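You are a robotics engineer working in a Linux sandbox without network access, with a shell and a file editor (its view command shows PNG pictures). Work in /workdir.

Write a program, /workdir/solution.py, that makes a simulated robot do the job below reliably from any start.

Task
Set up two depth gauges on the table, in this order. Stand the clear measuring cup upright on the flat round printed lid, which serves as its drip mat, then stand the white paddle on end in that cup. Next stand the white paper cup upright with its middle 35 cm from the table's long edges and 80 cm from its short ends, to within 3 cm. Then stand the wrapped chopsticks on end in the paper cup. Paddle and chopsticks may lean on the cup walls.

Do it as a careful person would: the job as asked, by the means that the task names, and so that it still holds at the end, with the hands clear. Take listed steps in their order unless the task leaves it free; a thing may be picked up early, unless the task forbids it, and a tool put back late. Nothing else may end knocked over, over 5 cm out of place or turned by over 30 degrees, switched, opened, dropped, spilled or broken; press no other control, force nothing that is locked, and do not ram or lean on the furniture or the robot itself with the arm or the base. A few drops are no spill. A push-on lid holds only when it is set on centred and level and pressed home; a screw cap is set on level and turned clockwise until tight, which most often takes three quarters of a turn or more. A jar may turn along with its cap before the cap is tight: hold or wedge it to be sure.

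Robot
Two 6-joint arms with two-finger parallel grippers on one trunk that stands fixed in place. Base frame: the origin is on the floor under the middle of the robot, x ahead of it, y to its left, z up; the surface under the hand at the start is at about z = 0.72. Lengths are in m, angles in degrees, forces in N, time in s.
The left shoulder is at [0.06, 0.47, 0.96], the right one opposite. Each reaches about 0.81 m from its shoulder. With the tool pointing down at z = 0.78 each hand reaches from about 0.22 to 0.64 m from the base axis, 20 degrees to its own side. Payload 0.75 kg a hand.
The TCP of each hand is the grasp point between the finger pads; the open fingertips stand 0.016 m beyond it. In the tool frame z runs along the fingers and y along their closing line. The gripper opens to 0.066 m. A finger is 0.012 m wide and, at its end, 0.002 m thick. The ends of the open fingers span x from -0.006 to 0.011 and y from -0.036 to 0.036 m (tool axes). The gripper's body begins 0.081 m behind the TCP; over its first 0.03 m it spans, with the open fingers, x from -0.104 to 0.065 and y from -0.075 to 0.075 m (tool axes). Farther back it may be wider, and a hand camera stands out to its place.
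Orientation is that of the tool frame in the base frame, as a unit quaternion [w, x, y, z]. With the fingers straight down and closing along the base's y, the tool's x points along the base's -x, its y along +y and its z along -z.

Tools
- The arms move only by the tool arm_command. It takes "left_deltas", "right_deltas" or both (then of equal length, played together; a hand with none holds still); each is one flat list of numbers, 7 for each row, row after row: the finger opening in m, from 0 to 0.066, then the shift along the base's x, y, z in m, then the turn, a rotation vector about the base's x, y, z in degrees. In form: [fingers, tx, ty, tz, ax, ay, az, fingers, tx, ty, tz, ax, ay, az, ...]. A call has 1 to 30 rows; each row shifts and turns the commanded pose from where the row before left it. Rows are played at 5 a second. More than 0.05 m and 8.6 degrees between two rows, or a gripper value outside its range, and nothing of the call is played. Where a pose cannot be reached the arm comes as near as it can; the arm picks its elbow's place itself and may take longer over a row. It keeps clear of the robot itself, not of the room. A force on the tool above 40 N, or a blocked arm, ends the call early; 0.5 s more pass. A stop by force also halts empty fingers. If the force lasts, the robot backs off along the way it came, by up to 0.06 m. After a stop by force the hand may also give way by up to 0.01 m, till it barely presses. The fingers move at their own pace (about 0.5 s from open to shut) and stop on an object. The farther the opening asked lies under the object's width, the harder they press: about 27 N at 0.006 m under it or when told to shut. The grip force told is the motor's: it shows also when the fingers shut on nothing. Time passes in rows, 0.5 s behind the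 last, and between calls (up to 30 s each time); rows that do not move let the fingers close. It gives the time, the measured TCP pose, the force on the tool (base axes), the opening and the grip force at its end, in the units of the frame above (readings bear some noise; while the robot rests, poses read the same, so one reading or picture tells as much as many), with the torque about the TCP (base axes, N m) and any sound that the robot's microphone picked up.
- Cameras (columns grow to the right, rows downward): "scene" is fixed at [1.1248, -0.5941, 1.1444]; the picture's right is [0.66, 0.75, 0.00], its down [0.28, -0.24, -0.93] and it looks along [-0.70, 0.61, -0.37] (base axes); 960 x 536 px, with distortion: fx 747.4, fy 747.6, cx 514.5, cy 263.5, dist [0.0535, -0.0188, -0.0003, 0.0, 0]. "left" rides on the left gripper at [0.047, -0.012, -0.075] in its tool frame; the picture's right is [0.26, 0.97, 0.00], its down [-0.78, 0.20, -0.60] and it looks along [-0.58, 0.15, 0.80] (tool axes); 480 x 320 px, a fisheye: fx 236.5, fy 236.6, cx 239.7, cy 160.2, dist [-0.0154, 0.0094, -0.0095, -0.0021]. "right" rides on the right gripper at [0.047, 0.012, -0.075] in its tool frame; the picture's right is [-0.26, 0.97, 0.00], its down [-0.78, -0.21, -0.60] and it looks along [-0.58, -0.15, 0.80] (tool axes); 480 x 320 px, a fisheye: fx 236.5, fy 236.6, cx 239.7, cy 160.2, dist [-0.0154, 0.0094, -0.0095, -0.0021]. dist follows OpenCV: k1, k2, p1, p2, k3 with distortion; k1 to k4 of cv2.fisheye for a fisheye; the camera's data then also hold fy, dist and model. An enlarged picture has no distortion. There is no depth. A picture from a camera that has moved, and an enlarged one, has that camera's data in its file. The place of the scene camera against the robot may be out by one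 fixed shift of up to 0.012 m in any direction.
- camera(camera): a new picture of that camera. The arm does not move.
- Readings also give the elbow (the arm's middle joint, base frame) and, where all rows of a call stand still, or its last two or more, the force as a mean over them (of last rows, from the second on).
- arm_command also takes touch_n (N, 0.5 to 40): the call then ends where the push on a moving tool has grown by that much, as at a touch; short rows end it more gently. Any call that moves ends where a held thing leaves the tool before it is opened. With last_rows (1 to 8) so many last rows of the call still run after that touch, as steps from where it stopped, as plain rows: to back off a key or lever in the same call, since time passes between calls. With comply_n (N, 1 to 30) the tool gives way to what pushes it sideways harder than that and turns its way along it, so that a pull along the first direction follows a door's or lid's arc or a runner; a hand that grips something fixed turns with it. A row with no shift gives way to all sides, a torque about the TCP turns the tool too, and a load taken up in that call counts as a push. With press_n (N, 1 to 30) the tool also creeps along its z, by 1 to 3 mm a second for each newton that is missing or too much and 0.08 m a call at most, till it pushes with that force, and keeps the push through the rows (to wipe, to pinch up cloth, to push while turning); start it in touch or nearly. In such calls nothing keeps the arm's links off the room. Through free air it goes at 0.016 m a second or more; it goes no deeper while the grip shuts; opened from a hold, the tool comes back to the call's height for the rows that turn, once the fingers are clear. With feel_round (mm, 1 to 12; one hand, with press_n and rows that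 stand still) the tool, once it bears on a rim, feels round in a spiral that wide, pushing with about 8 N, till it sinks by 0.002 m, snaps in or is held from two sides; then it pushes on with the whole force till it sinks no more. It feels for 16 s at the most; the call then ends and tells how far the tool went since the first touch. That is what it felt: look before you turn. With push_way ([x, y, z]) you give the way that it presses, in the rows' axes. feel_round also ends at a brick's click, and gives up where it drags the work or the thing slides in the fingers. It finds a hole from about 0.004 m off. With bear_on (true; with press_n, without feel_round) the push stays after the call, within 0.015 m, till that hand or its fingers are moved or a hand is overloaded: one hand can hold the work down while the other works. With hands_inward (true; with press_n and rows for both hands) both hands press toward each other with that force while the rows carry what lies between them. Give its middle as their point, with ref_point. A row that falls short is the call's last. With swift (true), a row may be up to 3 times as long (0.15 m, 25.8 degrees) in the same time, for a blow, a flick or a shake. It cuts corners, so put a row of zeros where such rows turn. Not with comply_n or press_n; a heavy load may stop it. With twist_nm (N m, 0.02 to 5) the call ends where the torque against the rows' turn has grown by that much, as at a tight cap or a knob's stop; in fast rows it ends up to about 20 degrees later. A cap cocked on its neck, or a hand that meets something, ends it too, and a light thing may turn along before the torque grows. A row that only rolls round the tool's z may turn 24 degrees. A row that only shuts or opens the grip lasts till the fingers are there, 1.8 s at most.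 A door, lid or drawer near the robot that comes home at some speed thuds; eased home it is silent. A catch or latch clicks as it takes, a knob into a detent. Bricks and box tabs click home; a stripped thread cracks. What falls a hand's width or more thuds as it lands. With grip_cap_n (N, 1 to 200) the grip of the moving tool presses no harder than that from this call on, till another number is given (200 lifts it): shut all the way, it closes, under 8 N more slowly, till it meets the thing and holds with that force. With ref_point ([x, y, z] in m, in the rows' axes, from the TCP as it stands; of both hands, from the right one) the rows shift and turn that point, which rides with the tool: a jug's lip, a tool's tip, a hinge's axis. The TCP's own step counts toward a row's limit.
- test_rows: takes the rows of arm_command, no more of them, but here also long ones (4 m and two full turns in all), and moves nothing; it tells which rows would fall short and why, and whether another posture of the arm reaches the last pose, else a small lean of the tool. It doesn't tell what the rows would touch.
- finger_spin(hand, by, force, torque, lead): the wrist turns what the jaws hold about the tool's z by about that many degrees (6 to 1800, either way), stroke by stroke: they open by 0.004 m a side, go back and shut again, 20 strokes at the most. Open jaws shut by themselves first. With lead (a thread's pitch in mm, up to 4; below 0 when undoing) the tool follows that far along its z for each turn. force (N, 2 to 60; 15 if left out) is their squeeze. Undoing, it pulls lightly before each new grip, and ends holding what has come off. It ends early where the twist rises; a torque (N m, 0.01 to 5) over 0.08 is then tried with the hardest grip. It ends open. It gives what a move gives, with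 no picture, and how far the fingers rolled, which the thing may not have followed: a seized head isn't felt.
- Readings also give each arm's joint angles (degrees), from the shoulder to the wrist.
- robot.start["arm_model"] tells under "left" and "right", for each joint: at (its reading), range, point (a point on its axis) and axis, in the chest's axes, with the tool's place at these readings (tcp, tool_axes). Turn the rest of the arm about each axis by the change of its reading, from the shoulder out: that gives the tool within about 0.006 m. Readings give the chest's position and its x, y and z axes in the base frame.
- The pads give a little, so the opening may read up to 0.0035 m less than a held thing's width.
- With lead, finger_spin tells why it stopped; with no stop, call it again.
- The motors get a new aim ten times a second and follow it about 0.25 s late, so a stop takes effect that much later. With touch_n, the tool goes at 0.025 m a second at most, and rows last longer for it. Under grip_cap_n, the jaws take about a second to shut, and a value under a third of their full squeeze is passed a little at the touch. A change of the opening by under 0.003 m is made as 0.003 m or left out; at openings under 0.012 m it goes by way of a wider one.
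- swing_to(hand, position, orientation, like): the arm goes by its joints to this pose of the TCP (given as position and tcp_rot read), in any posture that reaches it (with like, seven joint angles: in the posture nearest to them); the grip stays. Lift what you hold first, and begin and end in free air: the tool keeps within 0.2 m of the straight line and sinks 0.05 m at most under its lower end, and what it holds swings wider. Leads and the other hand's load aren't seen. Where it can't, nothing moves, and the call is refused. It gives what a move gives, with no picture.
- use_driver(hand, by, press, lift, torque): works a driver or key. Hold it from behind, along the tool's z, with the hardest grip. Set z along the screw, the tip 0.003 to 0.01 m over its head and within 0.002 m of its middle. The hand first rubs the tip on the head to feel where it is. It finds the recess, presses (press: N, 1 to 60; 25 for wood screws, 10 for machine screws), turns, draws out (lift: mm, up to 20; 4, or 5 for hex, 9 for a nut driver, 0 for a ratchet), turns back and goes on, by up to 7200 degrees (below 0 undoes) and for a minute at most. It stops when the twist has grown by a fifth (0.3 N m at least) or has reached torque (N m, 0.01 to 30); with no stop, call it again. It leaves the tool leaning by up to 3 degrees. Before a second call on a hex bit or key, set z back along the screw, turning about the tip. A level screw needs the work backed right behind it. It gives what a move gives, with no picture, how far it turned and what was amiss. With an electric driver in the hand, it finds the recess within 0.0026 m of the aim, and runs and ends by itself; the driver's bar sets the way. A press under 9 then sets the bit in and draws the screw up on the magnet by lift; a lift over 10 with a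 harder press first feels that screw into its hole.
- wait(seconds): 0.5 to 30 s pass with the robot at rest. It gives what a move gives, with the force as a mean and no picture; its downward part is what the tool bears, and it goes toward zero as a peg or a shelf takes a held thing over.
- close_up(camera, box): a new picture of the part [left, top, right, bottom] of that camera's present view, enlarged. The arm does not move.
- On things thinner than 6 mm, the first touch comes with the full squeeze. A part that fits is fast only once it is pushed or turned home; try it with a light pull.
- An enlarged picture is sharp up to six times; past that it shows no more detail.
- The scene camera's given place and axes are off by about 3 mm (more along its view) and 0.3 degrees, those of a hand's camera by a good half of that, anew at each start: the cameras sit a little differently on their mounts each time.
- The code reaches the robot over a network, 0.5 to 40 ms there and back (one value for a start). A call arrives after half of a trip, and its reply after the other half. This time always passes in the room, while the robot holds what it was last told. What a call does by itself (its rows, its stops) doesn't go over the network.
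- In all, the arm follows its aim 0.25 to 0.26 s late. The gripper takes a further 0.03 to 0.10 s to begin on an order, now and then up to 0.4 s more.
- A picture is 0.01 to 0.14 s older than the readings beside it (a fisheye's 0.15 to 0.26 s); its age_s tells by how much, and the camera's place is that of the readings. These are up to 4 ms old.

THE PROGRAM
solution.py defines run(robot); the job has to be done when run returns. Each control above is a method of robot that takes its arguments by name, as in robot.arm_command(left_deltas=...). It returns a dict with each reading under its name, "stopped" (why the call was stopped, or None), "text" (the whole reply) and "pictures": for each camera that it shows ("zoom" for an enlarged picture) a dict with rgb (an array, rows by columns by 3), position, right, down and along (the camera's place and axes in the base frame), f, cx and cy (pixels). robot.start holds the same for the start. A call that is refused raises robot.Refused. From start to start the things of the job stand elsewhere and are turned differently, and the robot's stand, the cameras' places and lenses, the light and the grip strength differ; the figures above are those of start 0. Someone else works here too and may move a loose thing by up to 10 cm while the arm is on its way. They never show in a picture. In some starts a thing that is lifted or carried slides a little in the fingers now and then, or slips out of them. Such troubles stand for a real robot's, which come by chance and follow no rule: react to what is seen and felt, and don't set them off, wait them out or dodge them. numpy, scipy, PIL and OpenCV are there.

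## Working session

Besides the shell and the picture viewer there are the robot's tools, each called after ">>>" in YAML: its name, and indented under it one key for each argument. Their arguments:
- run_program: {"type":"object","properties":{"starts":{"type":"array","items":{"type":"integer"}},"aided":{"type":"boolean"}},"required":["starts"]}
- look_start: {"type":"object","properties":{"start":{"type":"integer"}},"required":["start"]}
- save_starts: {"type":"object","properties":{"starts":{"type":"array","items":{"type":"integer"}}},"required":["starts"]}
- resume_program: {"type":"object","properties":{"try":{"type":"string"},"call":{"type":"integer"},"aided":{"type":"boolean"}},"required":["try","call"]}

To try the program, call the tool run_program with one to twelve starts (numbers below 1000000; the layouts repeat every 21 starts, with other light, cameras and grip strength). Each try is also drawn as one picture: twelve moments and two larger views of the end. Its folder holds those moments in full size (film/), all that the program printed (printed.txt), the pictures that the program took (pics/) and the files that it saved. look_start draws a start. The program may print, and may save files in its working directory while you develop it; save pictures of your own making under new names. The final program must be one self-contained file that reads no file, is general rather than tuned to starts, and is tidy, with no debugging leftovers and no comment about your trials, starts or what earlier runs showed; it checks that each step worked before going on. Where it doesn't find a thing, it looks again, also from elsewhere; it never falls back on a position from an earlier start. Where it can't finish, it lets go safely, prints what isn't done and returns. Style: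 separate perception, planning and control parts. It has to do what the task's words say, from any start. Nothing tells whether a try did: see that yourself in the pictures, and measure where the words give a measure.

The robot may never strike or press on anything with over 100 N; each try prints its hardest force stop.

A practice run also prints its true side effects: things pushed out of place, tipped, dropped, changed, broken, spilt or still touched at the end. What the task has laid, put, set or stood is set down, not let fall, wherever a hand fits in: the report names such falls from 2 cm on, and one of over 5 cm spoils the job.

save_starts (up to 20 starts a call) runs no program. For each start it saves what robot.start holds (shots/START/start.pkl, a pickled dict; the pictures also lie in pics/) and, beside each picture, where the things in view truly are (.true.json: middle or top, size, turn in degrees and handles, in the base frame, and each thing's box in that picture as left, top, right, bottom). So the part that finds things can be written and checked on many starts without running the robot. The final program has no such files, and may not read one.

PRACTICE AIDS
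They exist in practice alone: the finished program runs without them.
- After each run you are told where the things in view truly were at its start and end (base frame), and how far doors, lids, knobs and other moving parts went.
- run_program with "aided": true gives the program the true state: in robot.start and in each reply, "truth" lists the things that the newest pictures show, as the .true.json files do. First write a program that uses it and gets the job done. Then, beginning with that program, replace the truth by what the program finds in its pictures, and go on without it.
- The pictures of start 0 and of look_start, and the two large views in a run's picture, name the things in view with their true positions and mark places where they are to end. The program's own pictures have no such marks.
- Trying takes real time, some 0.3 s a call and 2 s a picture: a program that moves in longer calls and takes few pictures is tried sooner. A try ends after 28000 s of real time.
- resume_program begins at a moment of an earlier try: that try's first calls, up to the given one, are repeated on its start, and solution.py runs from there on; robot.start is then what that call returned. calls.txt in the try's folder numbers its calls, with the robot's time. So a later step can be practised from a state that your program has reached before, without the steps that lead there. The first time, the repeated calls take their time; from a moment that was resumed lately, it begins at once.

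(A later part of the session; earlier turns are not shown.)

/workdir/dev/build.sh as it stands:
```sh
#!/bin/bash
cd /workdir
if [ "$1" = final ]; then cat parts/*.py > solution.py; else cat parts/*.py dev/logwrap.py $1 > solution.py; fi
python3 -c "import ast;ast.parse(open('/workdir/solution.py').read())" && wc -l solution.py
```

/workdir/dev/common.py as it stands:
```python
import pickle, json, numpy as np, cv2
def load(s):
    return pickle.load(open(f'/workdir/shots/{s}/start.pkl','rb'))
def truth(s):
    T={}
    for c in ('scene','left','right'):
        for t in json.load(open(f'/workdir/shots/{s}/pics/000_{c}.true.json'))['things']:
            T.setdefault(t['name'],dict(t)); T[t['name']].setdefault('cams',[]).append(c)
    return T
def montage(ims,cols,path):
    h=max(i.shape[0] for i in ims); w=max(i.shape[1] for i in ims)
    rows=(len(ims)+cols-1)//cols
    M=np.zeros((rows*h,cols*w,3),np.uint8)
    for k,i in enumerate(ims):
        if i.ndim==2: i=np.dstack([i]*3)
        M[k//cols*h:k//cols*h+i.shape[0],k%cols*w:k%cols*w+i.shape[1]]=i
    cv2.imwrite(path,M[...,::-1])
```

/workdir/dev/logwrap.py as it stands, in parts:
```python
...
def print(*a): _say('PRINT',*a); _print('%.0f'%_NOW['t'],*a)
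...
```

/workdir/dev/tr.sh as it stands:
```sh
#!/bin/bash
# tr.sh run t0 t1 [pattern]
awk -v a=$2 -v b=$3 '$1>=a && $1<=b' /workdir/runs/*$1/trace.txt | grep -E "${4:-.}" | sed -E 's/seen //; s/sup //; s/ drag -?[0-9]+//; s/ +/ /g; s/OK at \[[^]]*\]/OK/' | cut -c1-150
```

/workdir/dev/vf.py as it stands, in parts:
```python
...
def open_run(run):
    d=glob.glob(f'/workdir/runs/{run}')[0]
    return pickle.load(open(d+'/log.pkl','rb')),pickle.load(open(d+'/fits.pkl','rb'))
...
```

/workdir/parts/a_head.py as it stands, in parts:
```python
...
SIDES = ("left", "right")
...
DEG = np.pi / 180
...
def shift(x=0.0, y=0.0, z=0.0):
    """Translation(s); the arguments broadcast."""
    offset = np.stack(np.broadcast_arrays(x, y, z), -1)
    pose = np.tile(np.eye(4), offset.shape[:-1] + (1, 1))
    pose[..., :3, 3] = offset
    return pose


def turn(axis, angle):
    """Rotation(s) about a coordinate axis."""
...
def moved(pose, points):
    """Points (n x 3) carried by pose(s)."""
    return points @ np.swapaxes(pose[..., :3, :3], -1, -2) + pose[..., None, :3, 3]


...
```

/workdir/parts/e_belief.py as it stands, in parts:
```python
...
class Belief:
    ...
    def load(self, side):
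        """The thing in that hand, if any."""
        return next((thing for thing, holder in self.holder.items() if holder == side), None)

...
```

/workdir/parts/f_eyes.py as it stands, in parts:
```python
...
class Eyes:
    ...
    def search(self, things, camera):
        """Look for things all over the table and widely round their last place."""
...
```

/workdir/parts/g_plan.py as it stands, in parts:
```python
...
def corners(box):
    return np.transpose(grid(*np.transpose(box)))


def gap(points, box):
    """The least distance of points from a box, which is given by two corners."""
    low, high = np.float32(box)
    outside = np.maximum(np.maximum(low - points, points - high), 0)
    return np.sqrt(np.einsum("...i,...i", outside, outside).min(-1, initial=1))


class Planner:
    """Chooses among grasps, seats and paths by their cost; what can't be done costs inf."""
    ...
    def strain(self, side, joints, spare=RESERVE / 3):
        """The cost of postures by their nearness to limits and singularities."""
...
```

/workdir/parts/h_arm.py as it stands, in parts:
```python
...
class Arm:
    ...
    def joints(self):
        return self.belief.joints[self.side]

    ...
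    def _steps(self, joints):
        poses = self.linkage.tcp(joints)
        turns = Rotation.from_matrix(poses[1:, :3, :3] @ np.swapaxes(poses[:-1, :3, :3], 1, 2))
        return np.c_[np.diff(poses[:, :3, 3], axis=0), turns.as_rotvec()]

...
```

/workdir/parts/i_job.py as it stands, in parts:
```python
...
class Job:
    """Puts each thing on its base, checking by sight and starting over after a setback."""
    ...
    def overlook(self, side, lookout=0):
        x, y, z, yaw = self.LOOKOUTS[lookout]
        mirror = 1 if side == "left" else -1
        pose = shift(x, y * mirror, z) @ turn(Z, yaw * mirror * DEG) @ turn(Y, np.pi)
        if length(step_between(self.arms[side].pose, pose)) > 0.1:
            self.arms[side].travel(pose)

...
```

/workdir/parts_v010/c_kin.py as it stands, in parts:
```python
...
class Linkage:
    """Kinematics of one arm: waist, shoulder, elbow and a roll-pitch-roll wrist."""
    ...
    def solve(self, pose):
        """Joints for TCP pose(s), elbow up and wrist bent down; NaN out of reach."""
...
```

```bash
cd /workdir/dev && cat vf.py | head -60; python3 - <<'E'
from vf import *
log,F=open_run('*012_start114')
for i in (180,183,184,185,186): print(i,log[i][2]['text'][:900],'\n')
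E
./tr.sh 012_start114 300 470 'PLAN|move r|fingers' | cut -c1-150 | tail -60
```

```text
# view fits: vf.py run i j k ... ; red = expected, green = fitted; prefix e to show edges
from lib import *
import sys
BY={t.name:t for t in (TABLE,*THINGS)}
def open_run(run):
    d=glob.glob(f'/workdir/runs/{run}')[0]
    return pickle.load(open(d+'/log.pkl','rb')),pickle.load(open(d+'/fits.pkl','rb'))
_W={}
def white_of(log,c):
    k=(id(log),len(log),c)
    if k not in _W:
        d=dict(log[0][2]['pictures'][c]); d['rgb']=cv2.imdecode(d['rgb'],1); _W[k]=Picture(c,d).table_colour()
    return _W[k]
def pic_of(log,f):
    d=dict(list(log[f['n']][2]['pictures'].values())[0]); d['rgb']=cv2.imdecode(d['rgb'],1); return Picture(f['cam'],d,white_of(log,f['cam']),f['finest'])
def fitsize(p,W=640,H=430): return min(W/p.size[0],H/p.size[1])
if __name__=='__main__':
    ims=[]
    for a in sys.argv[1:]:
        if 'start' in a: log,F=open_run(a); continue
        f=F[int(a.lstrip('er'))]; p=pic_of(log,f); th=BY[f['thing']]
        im=draw(p,[] if a[0] in 'er' else [(th,f['expected'],(255,0,0)),(th,f['pose'],(0,200,0))],fitsize(p),edges=a[0]=='e')
        cv2.putText(im,'%s %.2f %.2f'%(a,f['seen'],f['support']),(5,20),0,.6,(255,0,255),2); ims.append(im)
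    montage(ims,3,'a.png')
180 t: 287.3
left_position: [0.3239, 0.5492, 1.1067]
left_tcp_rot: [-0.009, 0.02, 1.0, -0.017]
left_contact_force: [12.2, 1.9, 5.1]
left_moment: [0.02, -0.31, 0.04]
left_gripper_width: 0.066
left_grip_force: 0.0
left_joint angles: [-17.8, -14.2, 0.0, 96.4, 1.5, 99.5, -19.8]
left_elbow: [0.045, 0.4649, 1.2651]
right_position: [0.2527, 0.1313, 0.7655]
right_tcp_rot: [-0.195, 0.696, -0.666, -0.182]
right_contact_force: [-4.6, -12.1, 5.2]
right_moment: [-0.3, 0.17, 0.06]
right_gripper_width: 0.066
right_grip_force: 0.0
right_joint angles: [69.0, 53.5, 0.0, 67.4, 19.9, 31.4, -38.1]
right_elbow: [0.159, -0.212, 1.0911]
right joints allow a turn about the tool's z of: [0.0, 0.0]
chest position: [0.0002, 0.0002, 0.96]
chest axes: [[1.0, 0.0, 0.0], [0.0, 1.0, 0.0], [0.0, 0.0, 1.0]] 

183 t: 289.6
left_position: [0.3239, 0.5492, 1.1067]
left_tcp_rot: [-0.009, 0.02, 1.0, -0.017]
left_contact_force: [12.3, 2.0, 5.4]
left_moment: [-0.01, -0.28, 0.0]
left_gripper_width: 0.066
left_grip_force: 0.0
left_joint angles: [-17.8, -14.2, 0.0, 96.4, 1.5, 99.5, -19.8]
left_elbow: [0.045, 0.4649, 1.2651]
right_position: [0.2526, 0.1328, 0.7661]
right_tcp_rot: [-0.199, 0.694, -0.668, -0.18]
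right_contact_force: [-3.8, -8.1, 3.1]
right_moment: [0.23, -0.16, -0.13]
right_gripper_width: 0.0438
right_grip_force: 0.0
right_joint angles: [69.2, 53.5, 0.0, 67.4, 19.3, 30.8, -37.2]
right_elbow: [0.158, -0.211, 1.0911]
right hand out of reach, approached as far as the arm can: row 2 (row 2: the arm would meet the robot's body; short by 0.008 m and 0.0 degrees)
right joints allow a turn about the tool's z of: [0.0, 0.0]
chest position: [0.0002, 0.0002, 0.96]
chest axes: [[1.0, 0.0, 0.0], [0.0, 1.0 

184 t: 290.6
left_position: [0.3239, 0.5492, 1.1067]
left_tcp_rot: [-0.009, 0.02, 1.0, -0.017]
left_contact_force: [13.2, 3.0, 5.2]
left_moment: [0.01, -0.28, 0.01]
left_gripper_width: 0.066
left_grip_force: 0.0
left_joint angles: [-17.8, -14.2, 0.0, 96.4, 1.5, 99.5, -19.8]
left_elbow: [0.045, 0.4649, 1.2651]
right_position: [0.2523, 0.132, 0.7624]
right_tcp_rot: [-0.197, 0.694, -0.668, -0.18]
right_contact_force: [-4.9, -11.2, 5.6]
right_moment: [-0.3, 0.1, 0.13]
right_gripper_width: 0.0438
right_grip_force: 0.0
right_joint angles: [69.2, 53.8, 0.0, 67.4, 19.4, 30.8, -37.3]
right_elbow: [0.1579, -0.2108, 1.0891]
right hand out of reach, approached as far as the arm can: row 2 (row 2: the arm would meet the robot's body; short by 0.006 m and 0.0 degrees)
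right joints allow a turn about the tool's z of: [0.0, 0.0]
chest position: [0.0002, 0.0002, 0.96]
chest axes: [[1.0, 0.0, 0.0], [0.0, 1.0, 

185 t: 291.3
left_position: [0.3239, 0.5492, 1.1067]
left_tcp_rot: [-0.009, 0.02, 1.0, -0.017]
left_contact_force: [12.4, 3.0, 5.4]
left_moment: [0.03, -0.27, 0.02]
left_gripper_width: 0.066
left_grip_force: 0.0
left_joint angles: [-17.8, -14.2, 0.0, 96.4, 1.5, 99.5, -19.8]
left_elbow: [0.045, 0.4649, 1.2651]
right_position: [0.2523, 0.132, 0.7624]
right_tcp_rot: [-0.197, 0.694, -0.668, -0.18]
right_contact_force: [-4.5, -11.6, 6.1]
right_moment: [-0.3, 0.11, 0.12]
right_gripper_width: 0.0438
right_grip_force: 0.1
right_joint angles: [69.2, 53.8, 0.0, 67.4, 19.4, 30.8, -37.3]
right_elbow: [0.1579, -0.2108, 1.0891]
right hand out of reach, approached as far as the arm can: row 1 (row 1: the arm would meet the robot's body; short by 0.003 m and 0.0 degrees)
right joints allow a turn about the tool's z of: [0.0, 0.0]
chest position: [0.0002, 0.0002, 0.96]
chest axes: [[1.0, 0.0, 0.0], [0.0, 1.0 

186 t: 292.6
left_position: [0.3239, 0.5492, 1.1067]
left_tcp_rot: [-0.009, 0.02, 1.0, -0.017]
left_contact_force: [12.4, 3.1, 5.7]
left_moment: [0.04, -0.26, 0.03]
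left_gripper_width: 0.066
left_grip_force: 0.1
left_joint angles: [-17.8, -14.2, 0.0, 96.4, 1.5, 99.5, -19.8]
left_elbow: [0.045, 0.4649, 1.2651]
right_position: [0.2523, 0.132, 0.7623]
right_tcp_rot: [-0.197, 0.695, -0.668, -0.18]
right_contact_force: [-4.2, -11.2, 5.3]
right_moment: [-0.28, 0.12, 0.14]
right_gripper_width: 0.0438
right_grip_force: 0.0
right_joint angles: [69.2, 53.8, 0.0, 67.4, 19.4, 30.8, -37.4]
right_elbow: [0.1579, -0.2108, 1.0891]
right joints allow a turn about the tool's z of: [0.0, 0.0]
chest position: [0.0002, 0.0002, 0.96]
chest axes: [[1.0, 0.0, 0.0], [0.0, 1.0, 0.0], [0.0, 0.0, 1.0]] 

 326.8 #207 PRINT Setback: the fingers have missed the chopsticks.
 328.2 #208 fingers r 0.028 -> 0.0279 0.0
 330.7 #209 move r to [0.251 0.127 0.823] q [71 54 52 8 55 -25] off [-1.1 1.0 -5.7] 0.6deg F [-0 -2 -8] w 0.0279
 338.2 #211 move r to [0.319 -0.549 1.100] q [-15 -18 97 -1 98 -16] off [2.9 5.4 21.8] 1.7deg F [12 -2 8] w 0.0660
 338.2 #212 PLAN right chopsticks -> paper cup hold [-0.080 0.000 0.017] z [-0.01 0.34 -0.94] skew [0 0 0] cost 3.1 0.0s
 346.8 #214 move r to [0.252 0.128 0.796] q [70 57 54 8 51 -27] off [-3.0 -6.8 -20.7] 1.9deg F [-8 -22 4] w 0.0660
 349.6 #217 move r to [0.252 0.128 0.761] q [70 58 55 9 47 -27] off [0.2 2.4 7.6] 1.0deg F [2 6 4] w 0.0660
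 350.9 #218 move r to [0.252 0.128 0.761] q [70 58 54 9 47 -27] off [-0.6 -0.6 1.1] 0.2deg F [-6 -21 5] w 0.0660
 353.1 #221 move r to [0.252 0.128 0.743] q [70 59 54 9 47 -28] off [0.5 -0.6 18.7] 0.6deg F [-10 -26 3] w 0.0441
 354.0 #222 move r to [0.252 0.128 0.743] q [70 58 54 9 47 -28] off [1.7 0.2 19.1] 1.1deg F [0 0 4] w 0.0441
 354.9 #223 move r to [0.252 0.128 0.743] q [70 58 54 9 47 -28] off [1.7 0.2 19.1] 1.1deg F [1 1 5] w 0.0441
 356.3 #224 move r to [0.252 0.128 0.759] q [70 58 54 9 47 -28] off [1.7 0.2 3.0] 1.1deg F [1 1 3] w 0.0441
 357.6 #225 move r to [0.252 0.128 0.759] q [70 58 54 9 47 -28] off [1.7 0.2 3.0] 1.1deg F [0 0 4] w 0.0441
 358.9 #226 fingers r 0 -> 0.0 20.5
 358.9 #226 PRINT Setback: the fingers have missed the chopsticks.
 360.2 #227 fingers r 0.028 -> 0.0279 0.1
 362.7 #228 move r to [0.253 0.127 0.821] q [71 54 52 7 54 -26] off [1.1 1.6 -5.7] 0.6deg F [-1 -4 -8] w 0.0279
 370.2 #230 move r to [0.319 -0.549 1.100] q [-15 -18 97 -1 97 -16] off [-0.2 4.8 20.6] 1.8deg F [11 -2 7] w 0.0660
 370.2 #231 PLAN right chopsticks -> paper cup hold [-0.080 0.000 0.017] z [-0.01 0.34 -0.94] skew [0 0 0] cost 2.9 0.0s
 379.0 #233 move r to [0.252 0.128 0.796] q [70 56 54 9 50 -28] off [-0.9 -2.3 -11.1] 0.6deg F [-0 -3 4] w 0.0660
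 381.7 #236 move r to [0.252 0.128 0.761] q [70 58 54 9 48 -27] off [-0.6 -1.2 6.3] 0.5deg F [-2 -4 5] w 0.0660
 382.6 #237 move r to [0.252 0.128 0.761] q [70 58 54 9 48 -27] off [-0.4 -0.3 5.6] 0.3deg F [1 3 5] w 0.0660
 383.9 #238 move r to [0.252 0.128 0.761] q [70 59 54 9 47 -27] off [-0.2 -0.5 -1.0] 0.3deg F [2 8 3] w 0.0660
 386.1 #241 move r to [0.252 0.128 0.743] q [70 59 54 9 47 -27] off [0.1 -1.7 16.4] 0.5deg F [3 9 4] w 0.0441
 386.8 #242 move r to [0.252 0.128 0.743] q [70 59 54 9 47 -27] off [0.1 -1.7 16.4] 0.5deg F [2 9 3] w 0.0441
 387.7 #243 move r to [0.252 0.128 0.743] q [70 59 54 9 47 -27] off [0.1 -1.7 16.4] 0.5deg F [4 9 3] w 0.0441
 389.1 #244 move r to [0.252 0.128 0.757] q [70 59 54 9 47 -27] off [0.1 -1.7 3.0] 0.5deg F [-1 -1 4] w 0.0441
 390.4 #245 move r to [0.252 0.128 0.757] q [70 59 54 9 47 -27] off [0.1 -1.7 3.0] 0.5deg F [-1 -0 4] w 0.0441
 391.7 #246 fingers r 0 -> 0.0 18.0
 391.7 #246 PRINT Setback: the fingers have missed the chopsticks.
 393.0 #247 fingers r 0.028 -> 0.0279 0.2
 395.6 #248 move r to [0.251 0.125 0.817] q [70 54 52 8 55 -26] off [-0.1 -1.1 -6.6] 1.3deg F [-1 -3 -8] w 0.0279
 403.3 #250 move r to [0.320 -0.549 1.099] q [-15 -18 97 -1 97 -16] off [2.5 5.4 21.8] 2.1deg F [12 -3 7] w 0.0660
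 403.3 #251 PLAN right chopsticks -> paper cup hold [-0.083 0.000 0.017] z [-0.02 0.50 -0.87] skew [0 -0 0] cost 3.2 0.0s
 412.0 #253 move r to [0.252 0.125 0.796] q [69 51 67 19 34 -38] off [0.0 -1.6 -11.5] 0.8deg F [-0 -1 5] w 0.0660
 414.4 #256 move r to [0.252 0.126 0.761] q [69 52 68 20 33 -38] off [-0.9 -3.2 15.4] 1.2deg F [3 5 4] w 0.0660
 415.6 #257 move r to [0.252 0.126 0.761] q [69 53 68 19 32 -37] off [-0.3 -3.1 6.8] 0.8deg F [-7 -20 5] w 0.0660
 416.5 #258 move r to [0.252 0.126 0.761] q [69 53 68 19 32 -37] off [-0.3 -3.1 6.7] 0.8deg F [-7 -19 5] w 0.0660
 419.0 #261 move r to [0.252 0.126 0.743] q [69 53 68 20 32 -38] off [-0.1 -1.2 25.8] 0.5deg F [-4 -10 5] w 0.0441
 419.9 #262 move r to [0.252 0.126 0.743] q [69 53 68 20 32 -38] off [-0.2 -1.2 25.8] 0.4deg F [-3 -10 5] w 0.0441
 420.9 #263 move r to [0.252 0.126 0.743] q [69 53 68 20 32 -38] off [-0.2 -1.2 25.8] 0.4deg F [-4 -10 5] w 0.0441
 422.2 #264 move r to [0.252 0.126 0.766] q [69 53 68 19 32 -37] off [0.6 -1.3 2.9] 0.4deg F [-4 -12 5] w 0.0441
 423.5 #265 move r to [0.252 0.126 0.766] q [69 53 68 19 32 -37] off [0.5 -1.3 3.0] 0.4deg F [-3 -11 5] w 0.0441
 424.8 #266 fingers r 0 -> 0.0 18.1
 424.8 #266 PRINT Setback: the fingers have missed the chopsticks.
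 426.1 #267 fingers r 0.028 -> 0.0279 0.0
 428.7 #268 move r to [0.252 0.124 0.828] q [69 47 67 16 39 -33] off [-0.4 -1.2 -7.2] 1.1deg F [-1 -3 -8] w 0.0279
 436.1 #270 move r to [0.320 -0.549 1.099] q [-15 -18 96 -1 97 -16] off [5.2 5.4 23.1] 2.3deg F [13 -2 7] w 0.0660
 436.1 #271 PLAN right chopsticks -> paper cup hold [-0.085 0.000 0.016] z [-0.15 0.62 -0.77] skew [-8 0 -9] cost 3.5 0.0s
 444.5 #273 move r to [0.254 0.124 0.795] q [65 51 74 47 32 -75] off [-6.8 -5.2 -15.9] 1.7deg F [-7 -15 6] w 0.0660
 447.2 #276 move r to [0.254 0.124 0.760] q [65 54 72 49 29 -77] off [0.1 -0.7 -1.4] 0.2deg F [-8 -17 7] w 0.0660
 450.0 #279 move r to [0.254 0.124 0.742] q [65 56 72 53 28 -81] off [-0.6 0.5 1.0] 0.5deg F [-9 -15 8] w 0.0450
 451.3 #280 move r to [0.254 0.124 0.740] q [65 56 71 52 28 -80] off [1.0 -0.1 0.3] 0.3deg F [-5 -13 8] w 0.0450
 452.6 #281 move r to [0.254 0.124 0.737] q [65 56 71 53 28 -82] off [0.6 0.6 0.3] 0.5deg F [-8 -13 8] w 0.0450
 454.0 #282 move r to [0.254 0.124 0.735] q [65 57 71 52 28 -81] off [0.4 0.8 1.2] 0.6deg F [-7 -18 8] w 0.0450
 455.3 #283 move r to [0.254 0.124 0.733] q [65 57 71 53 28 -83] off [1.0 0.6 2.9] 0.5deg F [-8 -15 10] w 0.0450
 456.6 #284 fingers r 0 -> 0.0111 25.9
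 458.7 #285 move r to [0.256 0.125 0.766] q [65 54 71 49 30 -77] off [-1.4 -1.7 -8.9] 1.1deg F [8 18 -11] w 0.0108
 460.0 #286 move r to [0.256 0.125 0.766] q [65 53 72 50 29 -79] off [0.8 1.3 0.9] 0.4deg F [10 19 -10] w 0.0108
 468.3 #289 move r to [0.472 -0.125 1.027] q [53 11 109 -103 35 -65] off [2.1 4.9 8.8] 3.4deg F [2 2 6] w 0.0108
```

```bash
cd /workdir/dev && cat exp3.py | head -50; cat deck.py | head -30; grep -l test_rows *.py; cat lib.py | head -40; cat replay.py; cat t_plan.py
```

```text
def run(robot):
    J=Job(robot); B=J.belief
    def show(tag,r,side):
        print(tag,'t %.1f'%r['t'],np.round(r[side+'_position'],4),np.round(r[side+'_contact_force'],0),r[side+'_gripper_width'],r['stopped'])
    first=True
    for side,(x,y,tilt),pn in (('left',(0.36,0.33,0),1),('left',(0.6,0.55,20),1),('left',(0.36,0.5,10),3),('left',(0.62,0.5,0),3)):
        pose=shift(x,y,0.755)@turn(Y,np.pi-tilt*DEG)
        J.arms[side].opening=0.044
        J.travel(side,shift(z=0.04)@pose); J.glide(side,pose,1)
        print('at',np.round(B.hand(side)[:3,3],4))
        for k in range(2):
            r=robot.arm_command(**{side+'_deltas':[0.044,0,0,0,0,0,0]*5},press_n=pn,push_way=[0,0,-1]); show('press',r,side)
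            if first: print(r['text']); first=False
            else: print(r['text'].split('\n')[0][:200])
        r=robot.arm_command(**{side+'_deltas':[0.0,0,0,0,0,0,0]*3}); show('shut',r,side); B.note_readings(r)
        J.arms[side].opening=0
        J.rise(side,0.03); print('rose',np.round(B.hand(side)[:3,3],4))
from lib import *
def box(im,p,T,lo,hi,col):
    C=np.array(list(itertools.product(*zip(lo,hi))))
    for a,b in itertools.combinations(C,2):
        if (a!=b).sum()==1:
            P=moved(np.linalg.inv(p.pose)@T,np.linspace(a,b,60)); P=P[P[:,2]>0.1]
            P=P[np.abs(P[:,:2]/P[:,2:]).max(1)<0.8]
            if len(P)>1: cv2.polylines(im,[np.int32(np.round(p.project(P)))],False,col,1)
ims=[]
for s in (0,3,11,17,9,12):
    st=load(s); p=Picture('scene',st['pictures']['scene']); im=np.uint8(255*(p.rgb/255)**.6).copy()
    box(im,p,np.eye(4),(-.16,-.6,.77),(.16,.6,.84),(255,0,0))
    L={k:Linkage(st,k) for k in SIDES}
    for k in SIDES:
        F=L[k].frames(read_q(L,st,k))
        box(im,p,F[3],(-.104,-.075,-.16),(.065,.075,-.081),(0,255,0))
        box(im,p,F[3],(-.02,-.06,-.081),(.025,.06,-.025),(0,255,255))
        box(im,p,F[3],(-.008,-.042,-.025),(.012,.042,.016),(255,255,0))
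    ims.append(im)
montage(ims,2,'a.png')
exp2.py
import glob,os
for _f in sorted(glob.glob('/workdir/parts/*.py')): exec(compile(open(_f).read(),_f,'exec'),globals())
from common import *
np.set_printoptions(precision=1,suppress=True,linewidth=220,sign=' ',floatmode='fixed')
NAMES={'measuring cup':MEASURING_CUP,'paper cup':PAPER_CUP,'moulded cup lid':LID,'mixing paddle':PADDLE,'wrapped chopsticks':CHOPSTICKS,'first drawing table':TABLE}
def true_poses(T):
    if isinstance(T,list): T={t['name']:t for t in T}
    out={}
    for n,t in T.items():
        if n in NAMES:
            c=t.get('centre',t.get('top')); th=NAMES[n]
            out[th]=shift(c[0],c[1],t['foot_top_z'][0] if 'foot_top_z' in t else .72)@turn(Z,(0 if th is TABLE else t['yaw'])*DEG)
    return out
def draw(pic,items,scale=1,edges=True):
    im=np.uint8(pic.rgb).copy()
    if edges: im[pic.edges[0]]=(0,0,255)
    im=cv2.resize(im,None,fx=scale,fy=scale,interpolation=cv2.INTER_NEAREST if edges else cv2.INTER_LINEAR)
    for th,rel,col in items:
        px=pic.project(moved(rel,th.outline(np.linalg.inv(rel)[:3,3])[0]))
        for p in px:
            if np.abs(p).max()<5000: cv2.circle(im,tuple(int(round(v)) for v in (p+.5)*scale-.5),1,col,-1)
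    return im
def read_q(L,r,side):
    w,x,y,z=r[side+'_tcp_rot']; T=shift(*r[side+'_position']); T[:3,:3]=Rotation.from_quat([x,y,z,w]).as_matrix()
    return L[side].solve(T)
MM=np.array([1000]*3+[1/DEG]*3)
# replay.py: exec a run's own solution on its log up to call N; gives G (globals) and J (job)
import pickle,glob,cv2,numpy as np,os,sys
class Done(BaseException): pass
def replay(run,N=10**9,src=None,hook=None):
    d=glob.glob(f'/workdir/runs/{run}')[0]; log=pickle.load(open(d+'/log.pkl','rb'))
    def un(r):
        r=dict(r); r['pictures']={c:{**p,'rgb':cv2.imdecode(p['rgb'],1)} for c,p in r['pictures'].items()}; return r
    class R:
        class Refused(Exception): pass
        start=un(log[0][2]); i=0
        def __getattr__(s,n):
            def call(**kw):
                s.i+=1
                if s.i>=min(N+1,len(log)): raise Done
                assert log[s.i][0]==n,(s.i,n,log[s.i][0]); return un(log[s.i][2])
            return call
    G={}; src=src or (d+'/solution.py' if os.path.exists(d+'/solution.py') else '/workdir/solution.py')
    exec(compile(open(src).read(),src,'exec'),G)
    if hook: hook(G)
    try: G['_run'](G['_Rec'](R()))
    except Done: pass
    return G,G['_NOW']['job']
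# planner + controller against a perfect kinematic robot, perception replaced by truth
from lib import *
import lib,sys,time
class Fake:
    class Refused(Exception): pass
    def __init__(s,st):
        s.start=st; s.L={k:Linkage(st,k) for k in SIDES}; s.T={k:s.L[k].tcp(s.L[k].read(st)) for k in SIDES}; s.w={k:.066 for k in SIDES}; s.t=0
    def arm_command(s,**kw):
        r={'stopped':None}
        for k in SIDES:
            for row in np.reshape(kw.get(k+'_deltas',[]),(-1,7)):
                assert length(row[1:4])<.05 and length(row[4:])<8.6,row
                s.T[k][:3,3]+=row[1:4]; s.T[k][:3,:3]=Rotation.from_rotvec(row[4:]*DEG).as_matrix()@s.T[k][:3,:3]; s.w[k]=max(row[0],.015); s.t+=.2
            q=np.zeros(7); q[Linkage.USED]=s.L[k].solve(s.T[k])*s.L[k].signs/DEG
            r.update({k+'_joint angles':q,k+'_position':s.T[k][:3,3].copy(),k+'_gripper_width':s.w[k],k+'_contact_force':[0,0,0]})
        s.t+=.5
        return r
Arm.PLAY=np.zeros(6)
Eyes.look=lambda s,t,c:s.belief.doubted.clear() or []
Eyes.overview=lambda s,c:None
Job.survey=lambda s:0
Cup.grip_widths=(0,1)
Arm.touch_down=lambda s,pose,overshoot=0:s.glide(pose)
nm=Planner.next_move; bm=Planner._best_move; rt=Planner.route; bs=Planner.best_seat
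def _bm(P,*a):
    m=bm(P,*a); costs.append(m.cost); return m
def _nm(P,th,base):
    global out; costs.clear(); t=time.time(); m=nm(P,th,base); T=P.belief.pose(th)@m.reach
    out+=' | %s %s%s %s t%.0f'%(m.side[0],th.name[:3],'R' if m.seats.base is not base or len(m.seats.poses)==100 else '','/'.join('%.1f'%c for c in costs),np.arccos(-T[2,2])/DEG)
    sk=length(step_between(m.hold,m.reach)[3:])/DEG
    if sk>1: out+=' sk%.0f'%sk
    return m
def _rt(P,side,pose):
    global worst,high
    w=rt(P,side,pose); W=np.vstack([P.belief.joints[side],w]); S=np.vstack([np.linspace(a,b,30) for a,b in zip(W,W[1:])])
    worst=min(worst,P.room(side,S).min()); ld=P.belief.load(side)
    if ld: high.append(int(1000*(moved(P.belief.hand(side,S)@np.linalg.inv(P.belief.grasp(ld)),ld.body)[...,2].min(1).max()-.72)))
    return w
Planner.next_move=_nm; Planner._best_move=_bm; Planner.route=_rt; costs=[]
jit=float(sys.argv[3]) if len(sys.argv)>3 else 0
for s in range(int(sys.argv[1]),int(sys.argv[2])):
    st=load(s%21); R=Fake(st); J=Job(R); out='%2d'%s; worst=1; high=[]; t=time.time(); rng=np.random.default_rng(s)
    P=true_poses(truth(s%21 if s%21!=1 else 22))
    if jit:
        th=THINGS[rng.integers(5)]
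        while 1:
            a=rng.uniform(0,7); p=shift(jit*np.cos(a),jit*np.sin(a))@P[th]@turn(Z,rng.uniform(-.5,.5)); pts=moved(p,th.body)
            if min(length(p[:2,3]-[.06,y]) for y in (.47,-.47))<.7 and pts[:,0].min()>P[TABLE][0,3]-.34 and pts[:,0].min()>.19 and all(length(pts[:,None,:2]-moved(P[o],o.body)[:,:2]).min()>.03 and length(p[:2,3]-P[o][:2,3])>.08 for o in THINGS if o is not th) and (th is not LID or length(p[:2,3]-P[TABLE][:2,3])>.11): break
        P[th]=p; out+=' '+th.name[:3]+str(np.round(p[:2,3]*100))+'%.0f'%(heading(p[:,0])/DEG)
    J.belief.anchor[TABLE]=P.pop(TABLE)
    for th,p in P.items(): J.belief.assume(th,p)
    for k in SIDES:
        with suppress(Setback): J.overlook(k)
    J.run()
    print(out,'| room %.0f'%(worst*1000),high,'T %.0f cpu %.0f'%(R.t,time.time()-t),flush=True)
```

```bash
cd /workdir/dev && cat > exp4.py <<'E'
def run(robot):
    J=Job(robot); B=J.belief; rng=np.random.default_rng(1); out=[]
    for side in SIDES: J.overlook(side)
    for side in SIDES:
        J.overlook(side,3); L=B.linkages[side]; m=1 if side=='left' else -1
        n=0
        while n<250:
            tilt=rng.choice([0,20,35,50,70]); z=rng.uniform(.73,.78) if tilt<50 and rng.random()<.7 else rng.uniform(.78,1.0)
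            P=shift(.36,m*rng.uniform(-.2,.7),z)@turn(Z,rng.uniform(-np.pi,np.pi))@turn(Y,np.pi-tilt*DEG*rng.choice([-1,1]))@turn(X,rng.normal()*.15)
            Ps=shift(x=-np.arange(29)*.007)@P
            q=L.solve(Ps); ok=np.isfinite(J.planner.strain(side,q))
            if not ok[:12].all(): continue
            k=29 if ok.all() else ok.argmin()
            steps=J.arms[side]._steps(np.vstack([B.joints[side]+J.arms[side].lead,q[:k]]))
            rows=np.c_[np.full(len(steps),.044),steps[:,:3],steps[:,3:]/DEG]
            try: r=robot.test_rows(**{side+'_deltas':rows.ravel().tolist()})
            except robot.Refused as e: print('ref',e); r={'text':'refused'}
            if n<2: print({k:v for k,v in r.items() if k!='truth'})
            out.append((side,Ps[:k],q[:k],r['text'])); n+=1
        J.overlook(side)
    _pk.dump(out,open('probe.pkl','wb'))
E
./build.sh dev/exp4.py
```

```text
1670 solution.py
```

>>> run_program:
  starts: [114]
  aided: true

```text
start 114: the program crashed; ended at 6 s after 1 calls; force stops 0; side effects: none; picture: runs/013_start114/film.png
truly, at the start (base frame, m): measuring cup middle [0.693, -0.469, 0.765], turned 8.0 degrees; moulded cup lid middle [0.685, -0.231, 0.722], turned -156.0 degrees; mixing paddle middle [0.555, 0.137, 0.724], turned 70.0 degrees; beaker top [0.693, -0.469, 0.724], turned 8.0 degrees; paper cup middle [0.299, -0.287, 0.773], turned -94.0 degrees; first drawing table top [0.55, -0.1, 0.72], turned -180.0 degrees; wrapped chopsticks middle [0.278, 0.268, 0.722], turned 86.0 degrees; line cup top [0.299, -0.287, 0.724], turned -94.0 degrees; soup spoon middle [0.603, -0.6, 0.726], turned 180.0 degrees
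truly, at the end (base frame, m): measuring cup middle [0.693, -0.469, 0.765], turned 8.0 degrees; moulded cup lid middle [0.685, -0.231, 0.722], turned -156.0 degrees; mixing paddle middle [0.555, 0.137, 0.724], turned 70.0 degrees; beaker top [0.693, -0.469, 0.724], turned 8.0 degrees; paper cup middle [0.299, -0.287, 0.773], turned -94.0 degrees; first drawing table top [0.55, -0.1, 0.72], turned -180.0 degrees; wrapped chopsticks middle [0.278, 0.268, 0.722], turned 86.0 degrees; line cup top [0.299, -0.287, 0.724], turned -94.0 degrees; soup spoon middle [0.603, -0.6, 0.726], turned 180.0 degrees
Traceback (most recent call last):
  File "solution.py", line 1652, in run
    for side in SIDES: J.overlook(side)
                       ~~~~~~~~~~^^^^^^
  File "solution.py", line 1419, in overlook
    self.arms[side].travel(pose)
    ~~~~~~~~~~~~~~~~~~~~~~^^^^^^
  File "solution.py", line 1244, in travel
    self._follow(self.planner.route(self.side, pose), self.BRISK)
    ~~~~~~~~~~~~^^^^^^^^^^^^^^^^^^^^^^^^^^^^^^^^^^^^^^^^^^^^^^^^^
  File "solution.py", line 1606, in g
    if after: after(r,*a,**k)
              ~~~~~^^^^^^^^^^
  File "solution.py", line 1626, in _fol
    B=A.belief; q=B.joints[A.side]; H=B.hand(A.side); G=B.hand(A.side,w[-1]); last=_LOG[-1][2]
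                                                                                   ~~~~^^^^
IndexError: list index out of range
```

```bash
cd /workdir/dev && sed -i 's/J=Job(robot)/J=Job(_Rec(robot))/' exp4.py && ./build.sh dev/exp4.py
```

```text
1670 solution.py
```

>>> run_program:
  starts: [114]
  aided: true

```text
start 114: the program ran to its end; ended at 25 s after 506 calls; force stops 0; side effects: none; picture: runs/014_start114/film.png
truly, at the start (base frame, m): measuring cup middle [0.693, -0.469, 0.765], turned 8.0 degrees; moulded cup lid middle [0.685, -0.231, 0.722], turned -156.0 degrees; mixing paddle middle [0.555, 0.137, 0.724], turned 70.0 degrees; beaker top [0.693, -0.469, 0.724], turned 8.0 degrees; paper cup middle [0.299, -0.287, 0.773], turned -94.0 degrees; first drawing table top [0.55, -0.1, 0.72], turned -180.0 degrees; wrapped chopsticks middle [0.278, 0.268, 0.722], turned 86.0 degrees; line cup top [0.299, -0.287, 0.724], turned -94.0 degrees; soup spoon middle [0.603, -0.6, 0.726], turned 180.0 degrees
truly, at the end (base frame, m): measuring cup middle [0.693, -0.469, 0.765], turned 8.0 degrees; moulded cup lid middle [0.685, -0.231, 0.722], turned -156.0 degrees; mixing paddle middle [0.555, 0.137, 0.724], turned 70.0 degrees; beaker top [0.693, -0.469, 0.724], turned 8.0 degrees; paper cup middle [0.299, -0.287, 0.773], turned -94.0 degrees; first drawing table top [0.55, -0.1, 0.72], turned -180.0 degrees; wrapped chopsticks middle [0.278, 0.268, 0.722], turned 86.0 degrees; line cup top [0.299, -0.287, 0.724], turned -94.0 degrees
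12 {'stopped': None, 'text': 'every row is in reach', 'every row is in reach': '', 'pictures': {}}
12 {'stopped': None, 'text': "left hand would fall short: row 21, 22, 23, 24, 25, 26, 27, 28, 29 (row 21: the arm would meet the robot's body; short by 0.009 m and 0.0 degrees; no clear posture reaches the last pose from here)", 'left hand would fall short': "row 21, 22, 23, 24, 25, 26, 27, 28, 29 (row 21: the arm would meet the robot's body; short by 0.009 m and 0.0 degrees; no clear posture reaches the last pose from here)", 'pictures': {}}
20 {'stopped': None, 'text': 'every row is in reach', 'every row is in reach': '', 'pictures': {}}
20 {'stopped': None, 'text': "right hand would fall short: row 16, 17, 18, 19, 20, 21, 22, 23, 24, 25, 26, 27, 28, 29 (row 16: the arm would meet the robot's body; short by 0.006 m and 0.0 degrees; no clear posture reaches the last pose from here)", 'right hand would fall short': "row 16, 17, 18, 19, 20, 21, 22, 23, 24, 25, 26, 27, 28, 29 (row 16: the arm would meet the robot's body; short by 0.006 m and 0.0 degrees; no clear posture reaches the last pose from here)", 'pictures': {}}
```

```bash
cd /workdir/dev && cat > an6.py <<'E'
from lib import *
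import re,collections
D=pickle.load(open('../runs/014_start114/probe.pkl','rb'))
st=load(114%21); L={k:Linkage(st,k) for k in SIDES}
print(collections.Counter(re.sub(r'[\d.]+|, ','',t.split('(')[-1].split(';')[0]) for *_,t in D))
own=np.vstack([corners(b) for b in Planner.HAND])
rows=[]
for side,P,q,t in D:
    m=re.search(r'\(row (\d+): the arm would meet the robot.s body; short by ([\d.]+)',t)
    g=np.min([gap(np.float32(moved(P,own)),b) for b in Planner.ROBOT_BODY],0)
    if m:
        k=int(m[1])-1
        rows.append((g[k]*1000+float(m[2])*1000*(k>0),side[0],k,P[k][:3,3]*100,P[k][:3,2]*10,P[k][:3,0]*10,float(m[2])))
    elif 'every' in t and g.min()<.012: print('free at',g.min(),side,P[-1][:3,3]*100,P[-1][:3,2]*10,P[-1][:3,0]*10)
rows.sort(key=lambda r:-r[0]); print(len(rows),np.percentile([r[0] for r in rows],[0,10,25,50,75,90,95,100]))
for r in rows[:40]: print('%.0f'%r[0],*r[1:])
E
python3 an6.py | cut -c1-160
```

```text
Counter({"row : the arm would meet the robot's body": 290, 'every row is in reach': 175, ' is at the shoulder)': 33, "row : the arm can't take that pose from th
free at 0.0 left [ 16.4  67.5  75.9] [  0.4   0.1 -10.0] [ 1.5 -9.9 -0.0]
free at 0.0 left [ 18.5  62.6  91.1] [ 2.8  7.1 -6.4] [-2.4 -6.0 -7.7]
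free at 0.0 left [ 16.4  25.3  86.4] [ 7.6 -1.7 -6.2] [ 6.4  0.7  7.7]
free at 0.0 left [ 24.8   3.6  78.0] [ 0.6 -3.7 -9.3] [ 5.5 -7.6  3.4]
free at 0.0 left [16.4 -8.1 85.4] [ 4.9 -6.0 -6.4] [-4.9  4.2 -7.7]
free at 0.0 left [ 16.4  62.4  95.3] [ 2.5  7.3 -6.4] [-3.1 -5.6 -7.7]
free at 4.0113926e-05 left [ 16.4  35.3  86.5] [-1.5  7.6 -6.4] [-0.0  6.4  7.7]
free at 0.005866587 left [ 16.4  68.9  74.9] [ 0.6  0.9 -9.9] [-8.3  5.6 -0.0]
free at 0.0 left [ 16.4  57.0  98.2] [ 0.1  7.7 -6.4] [ 1.2  6.3  7.7]
free at 0.0 left [ 26.9  44.8  73.8] [ 2.5 -2.3 -9.4] [-7.4  5.8 -3.4]
free at 0.0 left [ 16.4  66.8  76.6] [ 2.4  0.2 -9.7] [  0.8 -10.0  -0.0]
free at 0.0 left [ 16.4 -11.2  97.9] [ 6.9 -3.6 -6.3] [-4.6  4.5 -7.7]
free at 0.0 left [ 16.4  51.0  90.6] [ 3.4 -1.4 -9.3] [-9.4 -0.1 -3.4]
free at 0.0 left [ 26.9  45.7  87.8] [ 6.8 -3.6 -6.4] [-5.8  2.7 -7.7]
free at 0.0 left [ 16.4  11.3  84.8] [-4.7 -8.2 -3.4] [ 1.2  3.2 -9.4]
free at 0.0 left [ 16.4  67.5  77.2] [-1.9  2.8 -9.4] [ 4.9 -8.0 -3.4]
free at 0.0 left [16.4 -0.9 93.0] [ 6.7  3.7 -6.4] [-5.3 -3.6 -7.7]
free at 0.0016596317 left [ 16.4  31.9  91.1] [ 3.4 -0.4 -9.4] [ 9.4 -0.6  3.4]
free at 0.0 left [16.4 -2.0 95.4] [ 5.7  0.3 -8.2] [ 8.2  0.8  5.7]
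free at 0.0 left [ 16.4  26.7  92.5] [-0.5 -8.0 -6.0] [ 3.3  5.5 -7.7]
free at 0.0 left [ 16.4 -12.8  96.1] [ 6.9 -6.4 -3.4] [-2.4  2.5 -9.4]
free at 0.010277465 left [ 16.4  61.7  91.1] [-5.7  7.5 -3.3] [-1.1  3.2  9.4]
free at 0.0 left [ 27.6  55.8  76.7] [ 3.9  4.3 -8.1] [-6.5 -5.0 -5.7]
free at 0.006099138 left [ 27.6  59.4  74.2] [ 1.7  3.0 -9.4] [-2.9 -8.9 -3.4]
free at 0.0 left [ 16.4  44.6  92.5] [-0.7 -5.8 -8.1] [ 1.2 -8.1  5.7]
free at 0.011065066 left [ 16.4  39.2  92.7] [-4.4 -6.3 -6.4] [-3.1 -5.7  7.7]
free at 0.0011710376 left [ 16.4  60.3  87.2] [ -0.8   0.0 -10.0] [ 0.5 10.0 -0.0]
free at 0.011004408 right [ 16.4 -49.1  99.3] [ 2.5  7.4 -6.2] [-0.2  6.4  7.7]
free at 0.0 right [ 16.4 -60.6  88.7] [ 0.5 -3.4 -9.4] [ 2.6 -9.0  3.4]
free at 0.0 right [16.4 -4.5 86.4] [ 7.7 -0.2 -6.4] [ 6.4 -0.2  7.7]
free at 0.0 right [ 16.4 -43.3  96.7] [-0.9  7.6 -6.4] [ 0.2 -6.4 -7.7]
free at 0.0 right [ 16.4   9.9  95.3] [ 7.2  2.9 -6.3] [-6.4 -0.7 -7.7]
free at 0.0 right [ 16.4   9.3  98.8] [ 7.3  2.3 -6.4] [ 6.1  2.0  7.7]
free at 0.0042233467 right [ 16.4 -46.9  96.0] [ 0.4  5.7 -8.2] [-0.1  8.2  5.7]
free at 0.005470127 right [ 16.4 -32.8  87.8] [ 7.5 -1.5 -6.4] [-6.2  1.9 -7.7]
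free at 0.0 right [ 19.9 -63.8  84.6] [ 1.8 -7.4 -6.4] [-1.8  6.2 -7.7]
free at 0.0 right [ 16.4 -68.3  74.9] [ 3.2  1.3 -9.4] [ 8.1  4.8  3.4]
free at 0.0069511086 right [ 27.6 -42.7  73.8] [ 1.6 -1.0 -9.8] [-5.4 -8.4 -0.0]
free at 0.0 right [ 16.4  10.0  94.7] [ 7.5  2.1 -6.3] [ 6.4  0.3  7.7]
free at 0.0 right [ 16.4   1.4  89.0] [ 6.5 -4.2 -6.4] [-5.8  2.7 -7.7]
free at 0.0 right [16.4 -7.9 85.0] [ 7.2 -2.9 -6.3] [ 6.3 -1.0  7.7]
free at 0.0 right [ 16.4  10.8  94.1] [ 8.8  3.4 -3.3] [ 3.4  0.1  9.4]
free at 0.011329366 right [ 16.4 -62.3  95.0] [-1.9 -2.9 -9.4] [-5.4 -7.7  3.4]
free at 0.0007932037 right [ 16.4 -61.5  93.7] [-2.6 -5.1 -8.2] [-4.5 -6.9  5.7]
free at 0.0 right [ 16.4 -62.9  93.8] [-2.2 -7.7 -6.0] [-1.2  6.3 -7.7]
free at 0.0 right [ 28.3 -64.0  93.1] [ 6.4 -6.9 -3.4] [ 2.1 -2.7  9.4]
free at 0.0 right [ 16.4 -38.0  90.6] [-4.9  6.0 -6.4] [-4.8  4.3  7.7]
free at 0.0 right [16.4 -6.2 86.0] [ 7.9 -1.3 -6.0] [-6.2 -1.7 -7.7]
free at 0.0 right [16.4 -8.4 93.5] [ 9.4  0.9 -3.4] [ 3.4  0.5  9.4]
free at 0.0 right [ 16.4 -25.9  97.9] [ 0.6  7.7 -6.4] [ 1.7  6.2  7.7]
free at 0.003955871 right [ 27.6 -21.6  76.0] [ 2.0  1.9 -9.6] [-6.8  7.3 -0.0]
free at 0.0 right [ 16.4 -12.2  98.6] [ 7.7 -0.4 -6.3] [-6.2  1.7 -7.7]
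free at 0.0 right [ 16.4  16.3  95.7] [ 7.1  6.1 -3.4] [-2.6 -2.2 -9.4]
free at 0.007350683 right [ 16.4 -64.6  75.5] [ 4.0  4.2 -8.2] [ 4.7  6.7  5.7]
free at 0.0 right [ 25.5 -65.9  94.3] [ 5.5 -7.6 -3.4] [ 2.1 -2.7  9.4]
free at 0.0023893118 right [ 16.4 -24.4  91.4] [ 9.4 -0.8 -3.4] [ 3.4  0.0  9.4]
290 [  3.0   5.0   7.0  10.0  20.8  40.3  53.3  85.4]
85 r 23 [ 19.9 -18.0  82.2] [-7.6  1.9 -6.3] [-6.4 -0.3  7.7] 0.004
77 r 22 [20.6 -7.0 83.8] [-7.7  5.4 -3.4] [ 2.6 -2.2 -9.4] 0.004
67 r 24 [ 19.2 -28.1  78.6] [-7.5  1.6 -6.4] [ 6.2 -1.6 -7.7] 0.009
65 r 21 [21.3 -5.3 82.4] [-6.9  6.5 -3.3] [-3.0  1.6  9.4] 0.003
65 r 22 [20.6 -3.0 83.4] [-5.0  5.8 -6.4] [ 4.6 -4.5 -7.7] 0.007
65 r 25 [ 18.5 -47.3  88.0] [-7.4  2.1 -6.4] [-6.4  0.8  7.7] 0.009
64 l 24 [ 19.2  17.7  82.6] [-5.4  2.8 -8.0] [ 8.2 -0.6 -5.7] 0.005
63 l 22 [ 20.6   5.7  82.4] [-6.8 -6.5 -3.4] [-2.6 -2.2  9.4] 0.01
61 r 23 [ 19.9 -48.7  81.9] [-7.3  2.4 -6.4] [ 5.8 -2.7 -7.7] 0.006
59 l 21 [ 21.3  22.2  83.0] [ 1.1  0.8 -9.9] [-5.7  8.2 -0.0] 0.005
58 l 21 [ 21.3  52.2  82.2] [-4.0 -6.6 -6.4] [ 2.3  6.0 -7.7] 0.004
57 l 21 [ 21.3  46.7  80.1] [-6.2 -4.7 -6.3] [-3.8 -5.2  7.7] 0.003
56 l 23 [ 19.9  12.9  78.1] [-7.1 -2.9 -6.4] [ 6.0  2.3 -7.7] 0.006
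54 l 27 [ 17.1  52.6  87.5] [-8.1  0.1 -5.8] [ 5.6  3.2 -7.7] 0.01
53 l 23 [ 19.9  11.4  78.0] [-5.8 -0.7 -8.1] [-7.7 -2.9  5.7] 0.006
53 r 23 [ 19.9 -51.7  88.6] [-6.2 -7.1 -3.3] [-1.3 -3.2  9.4] 0.004
52 l 23 [ 19.9  26.8  80.8] [-0.5  1.0 -9.9] [ 9.1  4.0 -0.0] 0.007
52 l 25 [ 18.5  26.7  79.6] [-3.6  0.7 -9.3] [ 9.3  1.6 -3.4] 0.006
50 r 22 [ 20.6 -40.4  83.7] [-6.3  4.4 -6.4] [-4.7  4.4  7.7] 0.003
50 l 22 [ 20.6  30.1  82.3] [-6.3 -7.1 -3.1] [ 0.8  3.3 -9.4] 0.009
49 r 21 [ 21.3 -21.6  81.6] [-3.7  4.4 -8.2] [-5.4  6.2  5.7] 0.005
48 r 21 [ 21.3 -17.9  83.2] [-4.9  6.3 -6.1] [-1.6  6.2  7.7] 0.004
48 l 21 [ 21.3  28.9  80.4] [-5.7 -7.5 -3.4] [-2.4 -2.4  9.4] 0.005
48 l 25 [ 18.5  41.8  87.1] [-6.4  4.7 -6.1] [-3.1  5.6  7.7] 0.004
47 r 23 [ 19.9 -49.3  87.8] [-5.0  6.1 -6.2] [-5.6  3.2  7.7] 0.009
46 r 22 [ 20.6 -33.3  82.0] [-4.1  4.0 -8.2] [ 5.9 -5.7 -5.7] 0.006
45 r 24 [ 19.2 -12.1  77.1] [-5.9  0.4 -8.1] [-8.0 -1.5  5.7] 0.008
44 r 22 [ 20.6 -63.0  82.6] [ 1.7  3.0 -9.4] [ 5.1  7.9  3.4] 0.004
42 r 26 [ 17.8 -51.3  89.9] [-7.2 -2.8 -6.4] [-5.5 -3.3  7.7] 0.008
40 r 20 [ 22.0 -51.9  80.3] [-2.6  5.1 -8.2] [ 4.3 -7.0 -5.7] 0.004
40 l 9 [ 29.7  63.4  73.4] [ 6.8  0.3 -7.3] [-5.9 -5.7 -5.7] 0.009
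39 l 21 [ 21.3   1.3  77.9] [-1.7 -1.9 -9.7] [-7.6  6.5 -0.0] 0.009
38 l 20 [ 22.0  12.1  77.9] [-1.8  1.1 -9.8] [-5.3 -8.5 -0.0] 0.01
37 r 24 [ 19.2 -54.0  86.9] [-4.8 -6.5 -5.9] [-0.7 -6.4  7.7] 0.009
37 l 19 [ 22.7  59.8  78.9] [ -0.5  -0.2 -10.0] [ 4.3 -9.0 -0.0] 0.009
37 l 22 [ 20.6  55.7  83.1] [-4.9  8.1 -3.2] [-2.6  2.2  9.4] 0.01
37 l 20 [ 22.0  39.1  77.8] [-2.0  2.8 -9.4] [-6.2  7.1  3.4] 0.009
35 l 22 [ 20.6  29.6  83.6] [-2.4  5.3 -8.2] [ 2.0 -7.9 -5.7] 0.008
34 l 23 [ 19.9  67.8  73.6] [-4.2  4.2 -8.0] [ 3.5 -7.4 -5.7] 0.009
34 l 22 [ 20.6  36.4  84.0] [-2.2  5.3 -8.2] [ 2.7 -7.7 -5.7] 0.007
```

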